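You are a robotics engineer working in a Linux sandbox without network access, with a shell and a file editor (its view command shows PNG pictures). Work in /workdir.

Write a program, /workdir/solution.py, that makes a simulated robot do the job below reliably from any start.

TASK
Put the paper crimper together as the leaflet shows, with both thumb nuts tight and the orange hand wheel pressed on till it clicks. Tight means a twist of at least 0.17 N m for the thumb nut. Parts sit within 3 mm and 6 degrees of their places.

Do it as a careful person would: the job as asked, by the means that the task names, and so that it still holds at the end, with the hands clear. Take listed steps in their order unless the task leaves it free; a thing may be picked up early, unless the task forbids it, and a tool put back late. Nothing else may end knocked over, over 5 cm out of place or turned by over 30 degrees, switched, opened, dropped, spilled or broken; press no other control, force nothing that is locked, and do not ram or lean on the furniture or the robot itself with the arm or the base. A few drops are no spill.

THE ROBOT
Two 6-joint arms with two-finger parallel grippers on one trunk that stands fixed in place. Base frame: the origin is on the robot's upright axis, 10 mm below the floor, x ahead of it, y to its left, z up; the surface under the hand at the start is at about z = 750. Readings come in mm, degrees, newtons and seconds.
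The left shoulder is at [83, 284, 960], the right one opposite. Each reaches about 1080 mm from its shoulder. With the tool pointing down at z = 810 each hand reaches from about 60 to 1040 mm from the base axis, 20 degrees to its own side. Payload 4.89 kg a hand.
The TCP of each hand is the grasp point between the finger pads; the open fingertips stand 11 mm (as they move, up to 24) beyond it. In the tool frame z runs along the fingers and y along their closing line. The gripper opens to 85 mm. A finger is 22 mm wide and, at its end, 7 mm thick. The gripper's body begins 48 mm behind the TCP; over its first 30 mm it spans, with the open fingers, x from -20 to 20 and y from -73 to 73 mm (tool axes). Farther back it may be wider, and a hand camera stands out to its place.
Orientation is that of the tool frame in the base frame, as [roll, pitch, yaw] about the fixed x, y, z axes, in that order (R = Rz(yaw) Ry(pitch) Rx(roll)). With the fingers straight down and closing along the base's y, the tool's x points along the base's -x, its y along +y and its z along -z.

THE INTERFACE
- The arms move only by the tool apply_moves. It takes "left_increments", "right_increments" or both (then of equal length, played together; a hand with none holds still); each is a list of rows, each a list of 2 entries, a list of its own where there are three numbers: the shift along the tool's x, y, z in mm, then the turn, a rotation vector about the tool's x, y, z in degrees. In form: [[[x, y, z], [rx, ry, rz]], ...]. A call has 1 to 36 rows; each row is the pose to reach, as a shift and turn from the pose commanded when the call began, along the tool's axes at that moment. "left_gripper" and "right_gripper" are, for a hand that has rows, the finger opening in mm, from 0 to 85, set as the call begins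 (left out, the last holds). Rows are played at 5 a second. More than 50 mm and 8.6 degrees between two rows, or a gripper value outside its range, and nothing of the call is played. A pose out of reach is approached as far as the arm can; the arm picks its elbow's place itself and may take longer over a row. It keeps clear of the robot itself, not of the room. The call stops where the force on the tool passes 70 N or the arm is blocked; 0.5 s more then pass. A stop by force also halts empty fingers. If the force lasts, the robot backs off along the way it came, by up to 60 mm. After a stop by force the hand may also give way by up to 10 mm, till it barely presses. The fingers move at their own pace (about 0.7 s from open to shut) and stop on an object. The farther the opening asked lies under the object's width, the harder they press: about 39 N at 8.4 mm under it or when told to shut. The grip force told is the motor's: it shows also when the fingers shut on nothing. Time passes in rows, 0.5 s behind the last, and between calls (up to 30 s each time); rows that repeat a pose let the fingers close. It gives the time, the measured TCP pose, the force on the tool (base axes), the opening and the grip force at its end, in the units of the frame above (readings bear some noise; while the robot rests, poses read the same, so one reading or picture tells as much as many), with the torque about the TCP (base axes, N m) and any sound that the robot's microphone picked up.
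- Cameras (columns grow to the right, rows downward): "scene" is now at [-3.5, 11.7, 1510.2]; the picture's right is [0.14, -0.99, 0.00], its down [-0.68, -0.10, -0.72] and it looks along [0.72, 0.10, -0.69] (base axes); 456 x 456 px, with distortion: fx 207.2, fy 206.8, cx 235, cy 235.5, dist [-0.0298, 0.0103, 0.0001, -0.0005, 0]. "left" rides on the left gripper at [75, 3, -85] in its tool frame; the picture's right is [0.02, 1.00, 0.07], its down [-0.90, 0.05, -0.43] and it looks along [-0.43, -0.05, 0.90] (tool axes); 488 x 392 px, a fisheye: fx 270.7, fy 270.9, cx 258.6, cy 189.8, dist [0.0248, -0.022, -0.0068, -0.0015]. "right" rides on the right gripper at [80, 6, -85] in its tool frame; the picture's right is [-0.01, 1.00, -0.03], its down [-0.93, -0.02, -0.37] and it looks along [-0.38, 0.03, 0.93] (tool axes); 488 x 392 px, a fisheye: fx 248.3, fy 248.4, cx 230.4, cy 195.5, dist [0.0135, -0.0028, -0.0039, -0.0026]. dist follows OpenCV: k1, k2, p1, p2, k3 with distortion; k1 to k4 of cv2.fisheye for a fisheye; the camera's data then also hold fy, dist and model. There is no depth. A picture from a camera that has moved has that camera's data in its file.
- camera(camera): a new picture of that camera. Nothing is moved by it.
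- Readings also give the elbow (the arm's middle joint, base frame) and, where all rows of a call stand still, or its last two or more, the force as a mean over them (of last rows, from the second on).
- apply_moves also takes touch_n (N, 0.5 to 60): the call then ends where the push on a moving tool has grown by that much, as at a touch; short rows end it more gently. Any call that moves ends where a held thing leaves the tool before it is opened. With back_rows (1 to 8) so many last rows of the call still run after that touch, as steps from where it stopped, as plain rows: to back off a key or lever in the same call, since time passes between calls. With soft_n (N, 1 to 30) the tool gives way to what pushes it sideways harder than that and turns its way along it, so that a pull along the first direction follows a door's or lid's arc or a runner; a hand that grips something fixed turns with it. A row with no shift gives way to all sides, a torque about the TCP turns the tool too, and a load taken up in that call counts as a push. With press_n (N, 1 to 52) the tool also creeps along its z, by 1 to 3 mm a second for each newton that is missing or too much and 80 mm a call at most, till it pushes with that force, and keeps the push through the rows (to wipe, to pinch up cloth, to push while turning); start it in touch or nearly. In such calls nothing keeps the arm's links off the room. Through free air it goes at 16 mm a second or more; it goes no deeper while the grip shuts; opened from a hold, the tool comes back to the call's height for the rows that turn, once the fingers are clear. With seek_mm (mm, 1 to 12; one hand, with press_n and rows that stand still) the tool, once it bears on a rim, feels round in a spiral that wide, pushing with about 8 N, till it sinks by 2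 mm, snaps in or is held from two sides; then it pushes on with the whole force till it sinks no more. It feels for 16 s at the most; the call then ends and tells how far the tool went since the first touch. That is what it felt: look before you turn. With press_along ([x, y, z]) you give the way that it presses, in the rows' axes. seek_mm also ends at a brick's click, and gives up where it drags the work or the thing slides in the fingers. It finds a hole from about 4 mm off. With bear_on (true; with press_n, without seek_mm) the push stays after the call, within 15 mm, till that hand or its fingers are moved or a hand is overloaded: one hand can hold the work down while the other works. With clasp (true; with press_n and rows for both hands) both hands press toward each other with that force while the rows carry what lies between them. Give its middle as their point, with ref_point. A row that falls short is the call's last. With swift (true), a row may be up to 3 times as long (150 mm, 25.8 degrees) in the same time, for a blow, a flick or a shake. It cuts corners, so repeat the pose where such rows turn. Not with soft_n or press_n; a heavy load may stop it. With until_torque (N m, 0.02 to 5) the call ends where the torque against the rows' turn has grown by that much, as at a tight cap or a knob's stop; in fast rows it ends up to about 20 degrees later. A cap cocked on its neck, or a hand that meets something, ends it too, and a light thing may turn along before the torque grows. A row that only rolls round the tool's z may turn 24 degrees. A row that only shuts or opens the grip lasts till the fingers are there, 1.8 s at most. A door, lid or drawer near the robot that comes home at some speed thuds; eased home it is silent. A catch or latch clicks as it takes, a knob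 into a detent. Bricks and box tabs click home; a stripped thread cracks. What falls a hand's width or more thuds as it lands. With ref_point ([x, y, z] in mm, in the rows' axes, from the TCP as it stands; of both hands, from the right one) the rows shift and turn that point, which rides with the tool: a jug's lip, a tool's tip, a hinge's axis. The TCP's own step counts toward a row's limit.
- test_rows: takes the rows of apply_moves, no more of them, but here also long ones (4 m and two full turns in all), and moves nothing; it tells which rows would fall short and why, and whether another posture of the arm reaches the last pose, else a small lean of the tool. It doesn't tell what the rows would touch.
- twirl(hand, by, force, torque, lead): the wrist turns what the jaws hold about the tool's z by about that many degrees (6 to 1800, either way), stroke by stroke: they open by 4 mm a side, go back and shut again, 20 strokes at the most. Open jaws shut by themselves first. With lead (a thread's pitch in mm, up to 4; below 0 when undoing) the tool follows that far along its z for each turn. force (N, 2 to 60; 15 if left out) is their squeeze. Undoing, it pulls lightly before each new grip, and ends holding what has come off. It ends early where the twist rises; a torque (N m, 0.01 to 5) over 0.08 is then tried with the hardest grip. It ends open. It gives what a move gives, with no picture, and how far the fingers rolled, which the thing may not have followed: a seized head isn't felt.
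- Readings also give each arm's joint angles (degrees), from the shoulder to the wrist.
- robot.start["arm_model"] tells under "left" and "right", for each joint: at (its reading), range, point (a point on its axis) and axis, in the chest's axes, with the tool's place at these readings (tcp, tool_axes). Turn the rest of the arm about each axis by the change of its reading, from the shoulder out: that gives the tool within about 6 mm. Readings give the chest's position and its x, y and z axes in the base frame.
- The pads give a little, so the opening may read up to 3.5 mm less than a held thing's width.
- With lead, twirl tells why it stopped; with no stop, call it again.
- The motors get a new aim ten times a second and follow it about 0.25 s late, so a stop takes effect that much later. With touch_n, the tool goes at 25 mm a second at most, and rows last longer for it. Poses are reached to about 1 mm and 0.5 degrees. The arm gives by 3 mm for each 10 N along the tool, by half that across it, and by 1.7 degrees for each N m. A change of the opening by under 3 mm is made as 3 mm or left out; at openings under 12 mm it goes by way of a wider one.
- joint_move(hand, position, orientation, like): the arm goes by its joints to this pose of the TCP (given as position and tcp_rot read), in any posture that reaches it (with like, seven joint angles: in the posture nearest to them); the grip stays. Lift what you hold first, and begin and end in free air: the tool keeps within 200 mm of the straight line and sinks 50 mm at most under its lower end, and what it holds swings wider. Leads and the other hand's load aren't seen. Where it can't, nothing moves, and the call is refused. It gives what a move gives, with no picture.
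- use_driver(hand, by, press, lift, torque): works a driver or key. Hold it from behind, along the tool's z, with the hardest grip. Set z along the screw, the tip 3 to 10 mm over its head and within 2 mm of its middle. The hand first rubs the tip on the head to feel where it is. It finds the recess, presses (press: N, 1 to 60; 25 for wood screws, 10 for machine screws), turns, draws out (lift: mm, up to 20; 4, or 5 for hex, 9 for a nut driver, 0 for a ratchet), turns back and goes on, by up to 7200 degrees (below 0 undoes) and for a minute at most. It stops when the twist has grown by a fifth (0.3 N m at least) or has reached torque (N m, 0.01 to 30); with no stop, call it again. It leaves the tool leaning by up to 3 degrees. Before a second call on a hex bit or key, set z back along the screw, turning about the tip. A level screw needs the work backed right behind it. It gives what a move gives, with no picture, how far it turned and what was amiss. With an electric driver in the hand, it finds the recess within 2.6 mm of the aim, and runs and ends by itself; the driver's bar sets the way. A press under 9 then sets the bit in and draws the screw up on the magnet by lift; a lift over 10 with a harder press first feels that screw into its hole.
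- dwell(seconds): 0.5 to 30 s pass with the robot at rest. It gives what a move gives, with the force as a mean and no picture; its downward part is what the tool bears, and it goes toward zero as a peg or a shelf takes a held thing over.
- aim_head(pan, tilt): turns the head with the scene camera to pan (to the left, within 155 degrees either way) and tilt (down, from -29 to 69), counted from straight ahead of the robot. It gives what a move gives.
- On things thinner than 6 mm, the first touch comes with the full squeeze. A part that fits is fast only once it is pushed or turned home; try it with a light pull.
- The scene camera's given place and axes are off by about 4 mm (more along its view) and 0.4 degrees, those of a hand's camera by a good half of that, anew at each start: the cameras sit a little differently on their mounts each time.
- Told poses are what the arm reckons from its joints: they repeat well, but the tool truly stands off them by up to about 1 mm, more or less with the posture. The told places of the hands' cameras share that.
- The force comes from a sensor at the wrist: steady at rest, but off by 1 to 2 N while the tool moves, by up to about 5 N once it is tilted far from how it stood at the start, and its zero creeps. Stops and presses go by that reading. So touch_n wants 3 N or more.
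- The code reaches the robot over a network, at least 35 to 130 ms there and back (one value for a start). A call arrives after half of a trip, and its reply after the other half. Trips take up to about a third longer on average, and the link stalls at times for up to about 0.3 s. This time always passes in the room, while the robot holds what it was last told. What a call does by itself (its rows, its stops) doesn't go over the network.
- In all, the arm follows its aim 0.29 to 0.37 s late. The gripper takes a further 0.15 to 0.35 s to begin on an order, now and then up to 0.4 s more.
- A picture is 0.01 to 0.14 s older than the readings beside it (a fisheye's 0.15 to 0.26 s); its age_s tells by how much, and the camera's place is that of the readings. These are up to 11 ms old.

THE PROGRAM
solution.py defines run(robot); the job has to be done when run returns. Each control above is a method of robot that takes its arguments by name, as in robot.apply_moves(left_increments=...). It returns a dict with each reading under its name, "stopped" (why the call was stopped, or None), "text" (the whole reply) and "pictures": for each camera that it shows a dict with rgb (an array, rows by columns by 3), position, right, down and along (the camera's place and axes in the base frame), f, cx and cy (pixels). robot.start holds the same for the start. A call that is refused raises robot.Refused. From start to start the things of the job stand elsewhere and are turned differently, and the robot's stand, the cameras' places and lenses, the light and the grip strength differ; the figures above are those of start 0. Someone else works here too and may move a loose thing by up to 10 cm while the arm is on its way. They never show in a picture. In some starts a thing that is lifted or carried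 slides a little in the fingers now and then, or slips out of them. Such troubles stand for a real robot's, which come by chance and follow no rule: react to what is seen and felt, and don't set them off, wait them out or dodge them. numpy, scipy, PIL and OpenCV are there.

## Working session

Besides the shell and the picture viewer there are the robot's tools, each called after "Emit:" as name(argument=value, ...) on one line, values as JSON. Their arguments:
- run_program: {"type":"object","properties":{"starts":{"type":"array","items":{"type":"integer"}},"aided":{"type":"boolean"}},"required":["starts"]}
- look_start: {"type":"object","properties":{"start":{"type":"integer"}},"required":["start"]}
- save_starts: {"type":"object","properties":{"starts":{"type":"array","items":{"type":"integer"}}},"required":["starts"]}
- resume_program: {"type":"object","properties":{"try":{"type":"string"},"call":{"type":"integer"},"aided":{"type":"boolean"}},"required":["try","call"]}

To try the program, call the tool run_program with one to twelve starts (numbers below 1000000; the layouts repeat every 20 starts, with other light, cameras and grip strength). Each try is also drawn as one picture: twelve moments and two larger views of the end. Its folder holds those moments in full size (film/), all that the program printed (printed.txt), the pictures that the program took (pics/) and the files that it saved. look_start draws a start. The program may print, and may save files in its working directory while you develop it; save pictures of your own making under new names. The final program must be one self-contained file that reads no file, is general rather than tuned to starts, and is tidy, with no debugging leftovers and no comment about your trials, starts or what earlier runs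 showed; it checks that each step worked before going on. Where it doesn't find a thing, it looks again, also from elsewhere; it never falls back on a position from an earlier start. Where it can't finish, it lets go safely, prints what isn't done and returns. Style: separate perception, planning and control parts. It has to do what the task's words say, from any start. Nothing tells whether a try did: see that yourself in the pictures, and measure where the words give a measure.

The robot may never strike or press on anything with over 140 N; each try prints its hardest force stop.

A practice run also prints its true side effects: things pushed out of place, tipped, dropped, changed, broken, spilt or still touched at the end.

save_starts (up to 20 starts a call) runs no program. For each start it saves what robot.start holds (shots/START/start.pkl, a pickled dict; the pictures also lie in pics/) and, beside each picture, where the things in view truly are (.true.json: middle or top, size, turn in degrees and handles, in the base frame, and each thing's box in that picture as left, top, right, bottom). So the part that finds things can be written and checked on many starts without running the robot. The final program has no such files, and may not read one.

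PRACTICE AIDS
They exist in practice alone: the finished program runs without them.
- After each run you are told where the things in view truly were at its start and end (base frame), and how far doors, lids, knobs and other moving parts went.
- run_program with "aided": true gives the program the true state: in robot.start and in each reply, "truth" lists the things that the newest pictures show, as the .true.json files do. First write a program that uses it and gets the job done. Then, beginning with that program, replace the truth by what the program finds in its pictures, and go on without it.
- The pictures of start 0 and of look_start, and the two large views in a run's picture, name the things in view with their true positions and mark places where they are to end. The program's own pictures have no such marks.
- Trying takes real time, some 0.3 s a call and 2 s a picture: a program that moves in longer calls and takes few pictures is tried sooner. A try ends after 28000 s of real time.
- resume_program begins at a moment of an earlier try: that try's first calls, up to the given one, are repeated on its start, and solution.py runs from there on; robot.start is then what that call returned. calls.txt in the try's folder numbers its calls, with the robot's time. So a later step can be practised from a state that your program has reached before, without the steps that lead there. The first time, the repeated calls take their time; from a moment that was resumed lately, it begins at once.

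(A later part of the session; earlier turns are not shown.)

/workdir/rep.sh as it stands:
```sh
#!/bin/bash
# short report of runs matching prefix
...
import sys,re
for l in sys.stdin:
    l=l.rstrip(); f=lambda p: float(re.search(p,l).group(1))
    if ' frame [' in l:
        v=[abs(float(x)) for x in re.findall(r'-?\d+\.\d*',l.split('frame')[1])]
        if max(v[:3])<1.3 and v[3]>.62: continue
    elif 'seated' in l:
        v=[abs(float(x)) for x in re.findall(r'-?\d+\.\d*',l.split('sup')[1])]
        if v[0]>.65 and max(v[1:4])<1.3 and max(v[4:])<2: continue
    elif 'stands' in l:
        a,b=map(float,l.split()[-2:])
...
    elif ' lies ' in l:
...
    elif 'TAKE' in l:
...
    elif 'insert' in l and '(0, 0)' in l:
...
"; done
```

```bash
cd /workdir; ./rep.sh 026
```

```text
=== runs/026_start7 10:59:29
[85] bed white bearing [ 0. 0. -2.1] [-0.9 0.1 0. ] 2.3
[290] insert black bearing (0, 0) short 13.4 [2.7 0.8 2.5]
[291] insert black bearing seek short -0.3 [-7.3 5. 8.2]
[298] frame [-3.2 0.4] -1.1 sup 0.74
[322] insert black bearing (0, 0) short 13.7 [-0.5 0.2 3.1]
[323] insert black bearing seek short -0.1 [-0.9 1.2 0.9]
[384] insert thumb nut (0, 0) short 11.1 [-0.9 0. 3. ]
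[385] insert thumb nut seek short 5.9 [-2.1 -9.1 9.6]
[418] flats [23.4, 24.5, 24.5, 24.1, 23.1] 0.85
[439] twist [0.16, 0.08, 0.25, 0.19, 0.15, 0.16, 0.18, 0.39, 0.25, 0.26, 0.44, 0.27, 0.25, 0.43, 0.47] 23.10 9.10
[447] frame [ 5.1 10. ] -13.8 sup 0.81
[500] flats [24.1, 24.5, 24.5, 23.4, 23.1] 0.75
[514] twist [0.04, 0.07, 0.07, 0.15, 0.39, 0.21, 0.42, 0.35] 22.80 10.10
[522] frame [-0.6 1.2] -2.5 sup 0.83
[537] stands 0.55 0.77
[558] insert hand wheel (0, 0) short 10.1 [-6.7 -3.4 4.7]
[559] insert hand wheel seek short -2.0 [-4.3 -0.4 4.1]
[568] pressed 34.37 1.93
[578] frame [-2. 0.9] -0.1 sup 0.85
=== runs/026_start8 10:54:47
[115] bed long roller [0. 0. 2.1] [0.2 0. 0. ] 2.3
[115] bed short roller [0. 0. 1.8] [ 1. 0.1 -0. ] 3.0
[115] bed black bearing [0. 0. 2.2] [1.3 5.9 0. ] 3.9
[146] bed short roller [ 0. 0. -1.9] [-1. -0.1 0. ] 3.0
[146] bed white bearing [ 0. 0. -1.9] [ 0.9 0.7 -0. ] 2.3
[150] lies 0.55 0.41 0.07
[165] insert long roller (0, 0) short 2.2 [-0.2 -0.1 2.2]
[166] insert long roller wiggle short 1.3 [-0.6 -0.5 4.8]
[203] insert white bearing (0, 0) short 7.8 [0.1 0.9 3.2]
[204] insert white bearing wiggle short 7.5 [-0.5 0.9 7.5]
[213] insert white bearing (0, 0) short 36.8 [-0.5 0.5 3.5]
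[214] insert white bearing seek short 7.7 [-1.1 0.9 2.1]
[215] insert white bearing wiggle short 7.6 [-1.9 0.6 5.5]
[216] !! white bearing: it does not go into its seat; trying again
[233] bed short roller [0. 0. 0.5] [ 1.8 0.1 -0. ] 2.6
[254] insert white bearing (0, 0) short 7.6 [-0.7 0.9 5.4]
[255] insert white bearing wiggle short 7.5 [-0.9 1. 7.5]
[272] insert white bearing (0, 0) short 7.8 [0.4 1. 2.9]
[273] insert white bearing wiggle short 7.5 [-0.7 1.5 7.8]
[274] !! white bearing: it does not go into its seat; trying again
[286] frame [-0.5 -0.7] 1.4 sup 0.70
[309] insert white bearing (0, 0) short 36.8 [2.6 0.1 2.5]
[310] insert white bearing seek short 7.7 [-0.3 -0.3 2.6]
[311] insert white bearing wiggle short 7.5 [-0.7 0.5 6.1]
[320] insert white bearing (0, 0) short 37.2 [2.9 0.3 2.4]
[321] insert white bearing seek short 7.6 [0.1 0.4 2.1]
[322] insert white bearing wiggle short 7.5 [-0.9 0.9 5.5]
[323] !! white bearing: it does not go into its seat; trying again
[362] insert white bearing (0, 0) short 7.8 [0.5 0.8 5.8]
[363] insert white bearing wiggle short 7.7 [-0.5 1.5 7.7]
[376] insert white bearing (0, 0) short 7.6 [-1.3 0.9 5.8]
[377] insert white bearing wiggle short 7.5 [-1.7 1.5 8.2]
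[378] !! white bearing: it does not go into its seat; trying again
[417] insert white bearing (0, 0) short 7.6 [-0.4 1.3 4.8]
[418] insert white bearing wiggle short 7.5 [2.1 1.5 7.3]
[427] insert white bearing (0, 0) short 7.5 [-0.6 1. 5. ]
[428] insert white bearing wiggle short 3.1 [0.1 1.3 6. ]
[429] !! white bearing: it does not go into its seat; trying again
[463] insert white bearing (0, 0) short 3.6 [0.2 0.5 4.3]
[464] insert white bearing wiggle short 3.4 [-0.4 0.5 7.9]
[507] insert white bearing (0, 0) short 37.0 [2.3 0.6 2.5]
[508] insert white bearing seek short 0.1 [0.4 0.5 1.2]
[539] insert short roller (0, 0) short 3.3 [2.9 0.4 2.6]
[540] insert short roller wiggle short 1.2 [-0.3 0.8 5. ]
[600] TAKE black bearing left [382.6 276.1 746.9] lean 4 hold [-0. 0. 25.5] open 32 w 18.5/18.3 err [-0.2 0.6 -0.3] LAY
[631] insert black bearing (0, 0) short 7.5 [-1.3 1.3 4.5]
[632] insert black bearing wiggle short 7.3 [0.3 1.2 6.6]
[641] insert black bearing (0, 0) short 7.6 [-0.3 1.1 4.6]
[642] insert black bearing wiggle short 7.3 [-0.1 0.1 7.1]
[643] !! black bearing: it does not go into its seat; trying again
[678] insert black bearing (0, 0) short 7.5 [ 1.6 -0.3 3.4]
[679] insert black bearing wiggle short 7.3 [-1.1 0.4 7.8]
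[688] insert black bearing (0, 0) short 7.4 [-0.7 1.1 4.8]
[689] insert black bearing wiggle short 7.3 [-1.1 1.2 7.5]
[690] !! black bearing: it does not go into its seat; trying again
[724] insert black bearing (0, 0) short 7.6 [-0.3 1. 4.6]
[725] insert black bearing wiggle short 7.4 [0.8 1. 6.4]
[734] insert black bearing (0, 0) short 7.6 [-0.5 1.4 4.6]
[735] insert black bearing wiggle short 7.4 [0.5 0.9 6.2]
[736] !! black bearing: it does not go into its seat; trying again
[774] insert black bearing (0, 0) short 7.8 [-1. -1.2 3.8]
[775] insert black bearing wiggle short 7.5 [ 0.9 -1.4 6.3]
[786] insert black bearing (0, 0) short 13.4 [-3.4 1.4 2.4]
[787] insert black bearing seek short 7.2 [ 6.4 -2.6 5.8]
[788] insert black bearing wiggle short 7.2 [ 5. -2. 6.6]
[789] !! black bearing: it does not go into its seat; trying again
[800] frame [-3.7 -2.9] -0.6 sup 0.70
[825] insert black bearing (0, 0) short 7.5 [-0.6 1.7 4.7]
[826] insert black bearing wiggle short 7.3 [-1.2 0.8 6.7]
[837] insert black bearing (0, 0) short 7.4 [-0.9 1.2 5.1]
[838] insert black bearing wiggle short 7.3 [-1.8 1.4 7.6]
[839] !! black bearing: it does not go into its seat; trying again
[873] insert black bearing (0, 0) short 7.2 [-0.3 0.5 4.6]
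[874] insert black bearing wiggle short 7.1 [-0.5 0.8 6.8]
[883] insert black bearing (0, 0) short 7.4 [-1. 1.5 5.1]
[884] insert black bearing wiggle short 7.4 [-0.9 1. 5.9]
[885] !! black bearing: it does not go into its seat; trying again
[921] insert black bearing (0, 0) short 7.6 [-1.2 2.3 4.5]
[922] insert black bearing wiggle short 7.4 [-0.9 2.2 7. ]
[931] insert black bearing (0, 0) short 7.3 [-0.8 1.7 5.2]
[932] insert black bearing wiggle short 7.3 [-0.1 1.1 5.7]
[933] !! black bearing: it does not go into its seat; trying again
[967] insert black bearing (0, 0) short 7.5 [-0.7 0. 4.9]
[968] insert black bearing wiggle short 7.2 [-0.4 1.1 7.5]
[981] insert black bearing (0, 0) short 7.4 [-0.1 1.8 5.7]
[982] insert black bearing wiggle short 7.2 [-0.2 0.5 7.6]
[983] !! black bearing: it does not go into its seat; trying again
[983] !! Not finished: the black bearing could not be fitted. Still to be fitted: black bearing, bridge, thumb nut, thumb nut, hand wheel.
=== runs/026_start9 10:57:22
[86] bed long roller [0. 0. 2.] [ 0.3 0. -0. ] 2.3
[146] bed long roller [ 0. 0. -1.7] [-0.9 -0. -0. ] 2.8
[146] bed short roller [ 0. 0. -1.6] [-1.1 -0. -0. ] 3.0
[150] lies 0.52 0.46 0.27
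[165] insert long roller (0, 0) short 3.1 [0.1 0.3 2.5]
[166] insert long roller wiggle short -0.8 [-1.1 1.6 6.3]
[221] bed short roller [0. 0. 2.1] [0.9 0. 0. ] 3.1
[258] bed short roller [0. 0. 1.1] [ 2.5 -0. 0. ] 4.1
[263] lies 0.47 0.15 0.05
[338] TAKE black bearing left [353.9 46.3 754.5] lean 45 hold [-0. 0. 24.9] open 43 w 29.2/29.3 err [-0.7 0. -0.3] LAY
[461] flats [24.0, 24.4, 24.0, 23.6, 22.8] 0.74
[475] twist [0.15, 0.01, 0.08, 0.15, -0.02, 0.14, 0.39, 0.49] 22.30 13.30
[483] frame [ 2.4 -0.5] -0.1 sup 0.62
[483] seated thumb nut sup 0.82 [-0.3 -2.1 -0. ] [0.2 0.1 0. ]
[498] stands 0.31 0.79
[503] frame [-0.2 -2.5] -0.2 sup 0.72
[546] flats [22.8, 23.2, 24.0, 24.4, 24.0] 0.08
[564] twist [0.15, 0.33, 0.11, 0.42, 0.32, 0.47, 0.27, 0.28, 0.3, 0.28, 0.62, 0.64] 22.80 10.30
[572] frame [-5.2 3. ] -0.4 sup 0.79
[600] insert hand wheel (0, 0) short 9.8 [ 1.1 -3.9 0.1]
[601] insert hand wheel seek short -0.7 [ 1.6 0.2 -0.6]
[612] pressed 40.48 1.82
```

```bash
cd /workdir && ls && wc -l src/*.py && cat rep.sh seg.sh mk.py
```

```text
cal
cam.py
dev.py
lib.py
mk.py
mont.py
o.png
o1.txt
o2.txt
old
pics
rep.sh
runs
seg.sh
shots
solution.py
src
src_025
start0
t20.py
t21.py
t22.py
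t23.py
t24.py
t25.py
t26.py
t27.py
t28.py
t29.py
t30.py
t31.py
t32.py
t33.py
t40.py
t41.py
t42.py
t43.py
t44.py
t45.py
v
x_a.py
x_collect.py
xb.py
xl.py
  250 src/00_head.py
  162 src/10_kit.py
  262 src/20_vision.py
  286 src/30_bench.py
  179 src/40_planning.py
  150 src/50_control.py
  465 src/60_job.py
 1754 total
#!/bin/bash
# short report of runs matching prefix
for d in runs/$1*; do echo "=== $d $(stat -c %y $d/dev.txt | cut -c12-19)"; grep -v " cal \|  seek\|  held\|  press \|heard: snap\|ATTEMPT\|  check\|twirl\|unreachable\|first touch" $d/dev.txt | python3 -c "
import sys,re
for l in sys.stdin:
    l=l.rstrip(); f=lambda p: float(re.search(p,l).group(1))
    if ' frame [' in l:
        v=[abs(float(x)) for x in re.findall(r'-?\d+\.\d*',l.split('frame')[1])]
        if max(v[:3])<1.3 and v[3]>.62: continue
    elif 'seated' in l:
        v=[abs(float(x)) for x in re.findall(r'-?\d+\.\d*',l.split('sup')[1])]
        if v[0]>.65 and max(v[1:4])<1.3 and max(v[4:])<2: continue
    elif 'stands' in l:
        a,b=map(float,l.split()[-2:])
        if a>.5 and a>.75*b: continue
    elif ' lies ' in l:
        if float(l.split()[2])>.56: continue
    elif 'TAKE' in l:
        if 'LAY' not in l and ('wheel' in l or f(r'lean (\d+)')<5): continue
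    elif 'insert' in l and '(0, 0)' in l:
        if f(r'short (-?[0-9.]+)')<(7 if 'nut' in l or 'wheel' in l else 1.65): continue
    print(re.sub(r'  +',' ',l)[:150])
"; done
#!/bin/bash
cut -c1-${4:-140} runs/$1/dev.txt | awk -F'[][]' "(\$2>=$2 && \$2<=$3)" | sed 's/  */ /g'
#!/usr/bin/env python
"""mk.py [run call]: build solution.py; with run/call embed the job state for resume_program"""
import sys,glob,pickle,base64
src=''.join(open(f).read() for f in sorted(glob.glob('src/*.py')))+open('dev.py').read()
if len(sys.argv)>2:
    d=glob.glob('runs/%s*'%sys.argv[1])[0]
    st=pickle.load(open(d+'/log.pkl','rb'))['states']; n=int(sys.argv[2]); print(d,sorted(st))
    src+='\nG["resume"]=pickle.loads(__import__("base64").b64decode(%r)); G["n"]=%d\n'%(base64.b64encode(pickle.dumps(st[n])),n)
open('solution.py','w').write(src)
compile(src,'solution.py','exec')
```

```bash
cd /workdir && cat src/60_job.py
```

```text
# ======================================================================================
# The job
# ======================================================================================

TABLE_HEIGHT = 755.0
TRAVEL_HEIGHT = 165.0
MOST_TRIES = 9
TIGHT = 0.17  # N m


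class Load:
    """A part in a hand, with its pose in the tool's axes."""

    def __init__(self, hand, kind, held):
        self.hand, self.kind, self.held = hand, kind, held
        self.width, self.origin, self.support = hand.opening, hand.pose, 0.0

    @property
    def pose(self):
        return self.hand.pose @ self.held

    def tool_for(self, place):
        return place @ inverse(self.held)

    @property
    def lost(self):
        return self.hand.opening < 4

    def check(self):
        if self.lost:
            raise Setback(f"the {self.kind.name} has left the fingers")

    def look(self):
        """A view past the part. Its pose in the fingers is taken anew from it, and has to be much as before."""
        self.check()
        view, shape = self.hand.look(), self.kind.shape
        own = [view.relative_to(self.hand.pose)]
        fit = Fit(shape, own, refine(shape, own, self.held, [1.5, 0.3, 0.1, 0.2, 0.3, 0.3]))
        log('held', self, fit)
        if fit.support < max(0.5, self.support - 0.17) or gap(fit.pose, self.held)[0] > 1.8:
            raise Setback("it has slid in the fingers")
        self.held, self.support = fit.pose, fit.support
        return view.past([(shape, self.pose)])


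class Job:
    def __init__(self, robot):
        self.link = Link(robot)
        self.left, self.right = self.hands = [Hand(self.link, 0), Hand(self.link, 1)]
        self.bench = self.planner = self.load = None

    def run(self):
        self.take_stock()
        for kind in self.bench.kinds:
            for _ in self.open_seats(kind):
                self.persist(kind)
        self.clear_hands()

    def still_to_do(self):
        if self.bench is None:
            return "all parts"
        return ", ".join(kind.name for kind in self.bench.kinds for _ in self.open_seats(kind)) or "nothing"

    def give_up(self):
        for step in (self.free_hands, self.clear_hands) if self.bench else ():
            with contextlib.suppress(Setback):
                step()

    # ---------------------------------------------------------------------- getting about

    def lifted(self, tool):
        return moved(tool, max(self.bench.board[2, 3] + TRAVEL_HEIGHT - tool[2, 3], 0) * Z)

    def rise(self, hand):
        """Draws the hand out from among the things and up."""
        stops, hand.way_out = [] if hand.way_out is None else [hand.way_out], None
        if stops or gap(hand.pose, self.lifted(hand.pose))[0] > 5:
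            hand.go(*stops, self.lifted((stops or [hand.pose])[0]), step=25)

    def travel(self, hand, goal, opening=None):
        """Goes up, across and down."""
        self.rise(hand)
        hand.go(self.lifted(goal), goal, opening=opening)

    def park(self, hand):
        spot = pose(self.bench.board[:3, 3] + (-60, 320 * hand.side, 290), DOWN)
        if gap(hand.pose, spot)[0] > 10:
            self.travel(hand, spot)

    def make_way_for(self, hand):
        self.park(self.hands[1 - hand.arm])

    def clear_hands(self):
        for hand in sorted(self.hands, key=lambda h: h.pose[2, 3]):
            self.park(hand)

    def hand_near(self, place):
        return self.left if place[1] > self.bench.board[1, 3] else self.right

    def look_at(self, hand, target, distance, yaw, tilt):
        axes = pointing(heading(self.bench.board[:3, 1]) + yaw * hand.side, tilt)
        return self.look_from(hand, hand.aiming(target, distance, axes))

    def look_from(self, hand, tool):
        self.rise(hand)
        with contextlib.suppress(OutOfReach):
            self.travel(hand, self.lifted(tool), WIDE_OPEN)
        return hand.look()

    def survey(self, hand, variant=0):
        """Views of this hand's half of the board."""
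        spots = (((70, 85, 0, -5), (70, -125, 0, 0), (250, -125, 0, 15), (250, 85, 0, 0), (210, 70, -70, 0)),
                 ((40, 110, 70, -10), (40, -150, 70, 0), (200, -150, -70, 0), (330, -40, 30, -5), (200, 110, -70, -10)))
        return [self.look_at(hand, carry(self.bench.board, (-x * hand.side, y + 30, 0)), 290, yaw, tilt)
                for x, y, yaw, tilt in spots[variant]]

    # ---------------------------------------------------------------------- finding things

    def take_stock(self):
        """Finds the board and the frame, gauges the cameras on the frame, and finds the parts."""
        self.bench = Bench(*self.glance(), 1.0)
        self.clear_hands()
        calibration = None
        for hand in self.hands:
            middle = self.bench.frame[:3, 3] + 40 * Z
            views = [self.look_at(hand, middle, *aim) for aim in ((230, -80, -20), (200, -30, 20), (260, 30, -25), (200, 80, 15))]
            if calibration is None:
                fit, scale = find_frame(views, self.bench.frame[:3, 3], (0.92, 0.97, 1.02), fenced(-20, 20, 4))
                if fit is None:
                    raise Setback("the frame is not to be seen")
                calibration = Calibration(fit.pose, scale)
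            calibration.views += [(hand.arm, view) for view in views + self.survey(hand)]
            calibration.fit((5, 4, 3, 3, 2, 2))
            calibration.touches[hand.arm] = self.touch_pedestal(hand, calibration)
            self.park(hand)
        calibration.fit((2, 2, 1.5))
        for hand in self.hands:
            hand.offset, hand.mount_error = calibration.offsets[hand.arm], calibration.mount_error(hand.arm)
        views = [calibration.corrected(*entry) for entry in calibration.views]
        board = moved(self.bench.board, (calibration.frame[2, 3] - self.bench.board[2, 3]) * Z)
        board = refine(board_shape().scaled(calibration.scale), views, board, [30, 30, 0.01, 0.01, 0.01, 5], (16, 12, 8, 4, 2))
        self.bench = Bench(board, calibration.frame, calibration.scale)
        self.planner = Planner(self.bench)
        log('cal', self, calibration)
        if not self.bench.track_frame(views):
            raise Setback("the frame's edges are not to be made out")
        self.bench.update(views)

    def glance(self):
        for pan, tilt in ((0, 50), (0, 40), (25, 50), (-25, 50)):
            self.link.do("aim_head", pan=pan, tilt=tilt)
            data = self.link.picture("scene")
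            layout = rough_layout(View(Picture(data), told_camera(data)), TABLE_HEIGHT)
            if layout:
                return layout
        raise Setback("the board with the frame is not to be seen")

    def touch_pedestal(self, hand, calibration):
        top = carry(calibration.frame, calibration.scale * np.array([0, PEDESTAL_Y, PEDESTAL_TOP]))
        self.travel(hand, pose(top + (tip_reach(0) + 12) * Z, pointing(heading(calibration.frame[:3, 1]))), 0)
        if not hand.feel(-22 * Z, 4, 1.5):
            raise Setback("the frame's pedestal is not where it seemed to be")
        hand.play([moved(hand.pose, -Z)] * 2)
        return hand.pose[2, 3] - tip_reach(0)

    def view_frame(self, hand):
        """Measures the frame anew, from two sides. Gives the views."""
        self.make_way_for(hand)
        for distance in (215, 320, 215):
            middle = carry(self.bench.frame, (0, -10, 45))
            views = [self.look_at(hand, middle, distance, yaw, 0) for yaw in (-55, 55)]
            if self.bench.track_frame(views) and np.linalg.norm(carry(self.bench.frame, (0, -10, 45)) - middle) < 20:
                return views
        raise Setback("the frame is not to be seen")

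    def find(self, kind):
        """A loose part of this kind; if none is known, the hands look round."""
        for variant, hand in itertools.product((0, 1), sorted(self.hands, key=lambda h: h.pose[2, 3])):
            if any(part.kind is kind for part in self.bench.loose):
                break
            self.make_way_for(hand)
            self.bench.update(self.survey(hand, variant) + self.view_frame(hand))
        for part in self.bench.loose:
            if part.kind is kind:
                return part
        raise Setback(f"no {kind.name} is to be seen")

    # ---------------------------------------------------------------------- one part

    def open_seats(self, kind):
        return [seat for seat in kind.seats if not any(seat is taken for _, taken in self.bench.fitted)]

    def persist(self, kind):
        """Fits one more part of this kind, starting over after setbacks."""
        done = len(self.bench.fitted)
        self.planner.tried.clear()
        for _ in range(MOST_TRIES):
            try:
                if self.load is not None:
                    hand = self.load.hand
                    self.free_hands()
                    self.view_frame(hand)
                self.attempt(kind)
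            except Setback as setback:
                print(f"{kind.name}: {setback}; trying again")
            if len(self.bench.fitted) > done:
                return
        raise Setback(f"the {kind.name} could not be fitted")

    def attempt(self, kind):
        """Brings a part into its seat or, if it lies awkwardly, to a better place."""
        part = self.find(kind)
        hand = self.right if kind.name == WHEEL and self.hand_near(part.place - 90 * Y) is self.right else self.hand_near(part.place)
        seat = min(self.open_seats(kind), key=lambda s: s[0, 3] * hand.side)
        self.make_way_for(hand)
        pick = self.approach(hand, part, seat)
        self.take(hand, pick)
        if pick.goal is not None:
            self.lay_down(pick.goal)
            return
        self.line_up(seat)
        if kind.name == WHEEL:
            self.press_wheel_on(seat)
        elif kind.name == NUT:
            self.screw_nut_on(seat)
        else:
            self.insert(seat, 1.6)
            self.let_go()
        self.confirm(hand, kind, seat)

    def plan(self, hand, part, seat):
        handing_over = part.kind.name == WHEEL and hand is self.left
        pick = None if handing_over else self.planner.for_seat(hand, part, seat)
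        pick = pick or self.planner.for_laying(hand, part, 0 if handing_over else hand.side)
        if pick is None:
            raise Setback(f"there is no room to grip the {part.kind.name}")
        return pick

    def approach(self, hand, part, seat):
        """Looks at the part from close by, and ends with the open fingers over it."""
        for looks in range(3):
            pick = self.plan(hand, part, seat)
            hover = backed(pick.tool, HOVER)
            if looks and max(gap(hand.pose, hover)) < 14:
                return pick
            aside = pose(part.place, pointing(lean_and_yaw(hover[:3, :3])[1]))
            aside = min((aside @ pose((-30, 110 * side, 0)) for side in SIDES),
                        key=lambda p: np.linalg.norm(p[:3, 3] - carry(self.bench.board, (-120 * hand.side, -60, 0))))
            views = [self.look_from(hand, aside)]
            self.travel(hand, hover, pick.opening)
            views.append(hand.look())
            self.bench.update(views)
            if part not in self.bench.loose:
                raise Setback("it is not where it was")
        return self.plan(hand, part, seat)

    def take(self, hand, pick):
        kind = pick.part.kind
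        self.planner.tried.append(pick.tool)
        if max(gap(hand.pose, backed(pick.tool, HOVER))) > 14:
            self.travel(hand, backed(pick.tool, HOVER), pick.opening)
        hand.way_out = backed(pick.tool, HOVER - 15)
        hand.go(hand.way_out, opening=pick.opening)
        for distance in (8, 0):
            if hand.feel(backed(pick.tool, distance)[:3, 3] - hand.pose[:3, 3], 5, 5):
                raise Setback("the fingers met something")
        if gap(hand.pose, pick.tool)[0] > 3 or not self.bench.lies_there(pick.part, hand.look()):
            raise Setback("it is not between the fingers")
        hand.grip(0)
        log('take', self, hand, pick)
        if not -3.5 < hand.opening - pick.grip.width < 1.5:
            hand.grip(pick.opening)
            raise Setback("the fingers did not close on it squarely")
        held = inverse(pick.grip.tool)
        held[[0, 2], 3] = (inverse(hand.pose) @ pick.pose)[[0, 2], 3]
        self.load = Load(hand, kind, held)
        self.bench.loose.remove(pick.part)
        hand.way_out = moved(hand.pose, 12 * Z)
        if pick.goal is None:
            self.load.look()

    def let_go(self):
        self.load.hand.grip(self.load.width + RELEASE)
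        self.load = None

    def lay_down(self, tool):
        load, hand = self.load, self.load.hand
        self.travel(hand, moved(tool, 45 * Z))
        load.check()
        hand.feel(-35 * Z, 5, 5) or hand.feel(-15 * Z, 4)
        self.bench.loose.append(Part(load.kind, load.pose))
        self.let_go()
        hand.way_out = backed(hand.pose, 30)

    def free_hands(self):
        """Lays down what is still held."""
        load = self.load
        if load is not None and not load.lost:
            tool = self.planner.laying(load.hand, Room(self.bench), load.kind, load.kind.faces[0],
                                       inverse(load.held), load.width, load.hand.side)
            self.lay_down(load.origin if tool is None else tool)
        self.load = None

    def line_up(self, seat):
        """Holds the part high over the way into its seat, sure of how it sits in the fingers and of the frame."""
        load, hand = self.load, self.load.hand

        def hover():
            self.travel(hand, self.lifted(self.before(seat, load.kind.lead + 20)))

        hover()
        if not self.bench.frame_stands(load.look()):
            self.view_frame(self.hands[1 - hand.arm])
            self.make_way_for(hand)
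            hover()
            load.look()

    def before(self, seat, distance):
        """The tool pose that holds the part that far before its seat."""
        return self.load.tool_for(self.bench.frame @ moved(seat, -distance * self.load.kind.way))

    def insert(self, seat, tolerance):
        """Brings the held part to its seat, or so near it; where it is held up, it feels round and starts anew."""
        load, hand, kind = self.load, self.load.hand, self.load.kind
        way = self.bench.frame[:3, :3] @ kind.way
        hand.way_out = self.before(seat, kind.lead + 14)
        hand.feel(hand.way_out[:3, 3] - hand.pose[:3, 3], 6, 5)
        for _ in range(2):
            load.look()
            hand.settle(self.before(seat, kind.lead + 4))
            self.push_toward(seat, way, tolerance)
            log('insert', self, '(0, 0)', self.short_of(seat))
            if self.short_of(seat) > max(kind.lead - 4, tolerance) and not kind.roller:
                hand.seek(way)
                log('insert', self, 'seek', self.short_of(seat))
            if self.short_of(seat) > tolerance:
                hand.wiggle(way, np.cross(way, self.bench.frame[:3, 1]))
                log('insert', self, 'wiggle', self.short_of(seat))
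            if self.short_of(seat) < -2 - tolerance:
                raise Setback("there is nothing to bear it in its seat")
            if self.short_of(seat) < tolerance:
                return
            hand.go(moved(hand.pose, min(self.short_of(seat) - kind.lead - 8, 0) * way), step=5)
        raise Setback("it does not go into its seat")

    def short_of(self, seat):
        """How far the held part has yet to go."""
        self.load.check()
        return (seat - inverse(self.bench.frame) @ self.load.pose)[:3, 3] @ self.load.kind.way

    def push_toward(self, seat, way, tolerance):
        """Pushes lightly for as long as the part gets on."""
        hand, before = self.load.hand, math.inf
        while tolerance < self.short_of(seat) < before - 0.7:
            before = self.short_of(seat)
            hand.feel((before + 3) * way, 4)
            self.load.check()
            hand.play([moved(hand.pose, 1.5 * way)] * 2)

    def confirm(self, hand, kind, seat):
        """Draws the hand back, and sees that the part sits in its seat."""
        self.bench.fitted.append((kind, seat))
        for looking in (hand, self.hands[1 - hand.arm]):
            if self.bench.is_seated(kind, seat, self.view_frame(looking)):
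                return
        self.bench.fitted.pop()
        raise Setback("it is not seen in its seat")

    # ---------------------------------------------------------------------- nuts and wheel

    def screw_nut_on(self, seat):
        hand, kind = self.load.hand, self.load.kind
        self.insert(seat, kind.lead - 3)
        centred = hand.pose @ pose(self.load.held[:3, 3] * (1, 1, 0))
        self.let_go()
        hand.settle(centred)
        for _ in range(6):
            if self.link.do("twirl", hand=hand.name, by=1800, lead=0.8, torque=0.06) and self.tighten(hand):
                return
        raise Setback("it does not come tight")

    def square_up(self, hand):
        """Turns the open fingers square to the nut's flats, where they hold best: there it is narrowest."""
        start, opening = moved(hand.pose, vector=(60 - hand.wrist_turn(hand.pose)) * Z), hand.opening
        shares, widths = np.arange(5) / 5, []
        for share in shares:
            hand.go(start @ spin(share * NUT_FLATS * Z), rest=2)
            hand.grip(0)
            widths.append(hand.opening)
            hand.grip(opening)
        share = np.angle(-np.exp(2j * np.pi * shares) @ widths) / (2 * np.pi) % 1
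        log('flats', widths, share)
        hand.settle(start @ spin(share * NUT_FLATS * Z))

    def tighten(self, hand):
        """Turns the nut with a firm grip, bearing down so that the frame stays put. Tells whether it came tight."""
        self.square_up(hand)
        idle, opening, twists = hand.reading("moment")[2], hand.opening, [0.0, 0.0]
        hand.grip(0)
        hand.play([moved(hand.pose, -20 * GIVE[2] * share * Z) for share in (0.3, 0.7, 1, 1)])
        most = 0.0
        while most < 1.9 * TIGHT and len(twists) < 17:
            hand.play([hand.pose @ spin(angle * Z) for angle in (1.5, 3, 3)])
            twists.append(hand.reading("moment")[2] - idle)
            most = max(most, min(twists[-2:]))
        log('twist', np.round(twists[2:], 2).tolist(), hand.opening, hand.force[2])
        hand.play([moved(hand.pose, 20 * GIVE[2] * Z)] * 2)
        hand.grip(opening)
        return most > 1.45 * TIGHT

    def press_wheel_on(self, seat):
        """Presses the wheel on with the right hand while the left fingertips back the shaft's other end."""
        self.set_fingertips(self.left, -SHORT_END)
        self.link.sounds.clear()
        self.insert(seat, self.load.kind.lead - 5)
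        self.press_till_click()
        self.let_go()
        if not self.clicked():
            self.set_fingertips(self.right, LONG_END + 12)
            self.press_till_click()

    def set_fingertips(self, hand, x):
        """Brings the shut fingertips against what is about at this place on the long roller's axis."""
        frame = self.bench.frame
        inward = hand.side * frame[:3, 0]
        end = frame @ pose(self.bench.scale * np.array([x, 0, LOWER_AXIS]), pointing(90 + 90 * hand.side, 60))
        self.travel(hand, moved(end, -12 * inward) @ pose((-11, 0, -tip_reach(0))), 0)
        hand.way_out = moved(hand.pose, -10 * inward)
        hand.feel(16 * inward, 3, 1)

    def press_till_click(self):
        def apart():
            return gap(self.left.pose, self.right.pose)[0]

        idle, start, pushed = self.right.force, apart(), 0.0
        for _ in range(24):
            if self.clicked() or pushed > 54 or apart() < start - 12:
                break
            self.squeeze(5)
            pushed = (self.right.force - idle) @ self.bench.frame[:3, 0]
            log('press', self)
        log('pressed', float(pushed), start - apart())
        self.squeeze(-pushed - 3)

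    def clicked(self):
        return any("snap" in sound or "click" in sound for sound in self.link.sounds)

    def squeeze(self, force):
        """Moves both hands toward each other along the shaft, by as much as they yield under this force."""
        rows = {}
        for hand in self.hands:
            shift = GIVE * (hand.side * force * self.bench.frame[:3, 0] @ hand.pose[:3, :3])
            rows[hand.name + "_increments"] = [[(share * shift).tolist(), [0, 0, 0]] for share in (0.5, 1, 1)]
        self.link.do("apply_moves", **rows)


def run(robot):
    job = Job(robot)
    try:
        job.run()
    except Setback as setback:
        print(f"Not finished: {setback}. Still to be fitted: {job.still_to_do()}.")
        job.give_up()
```

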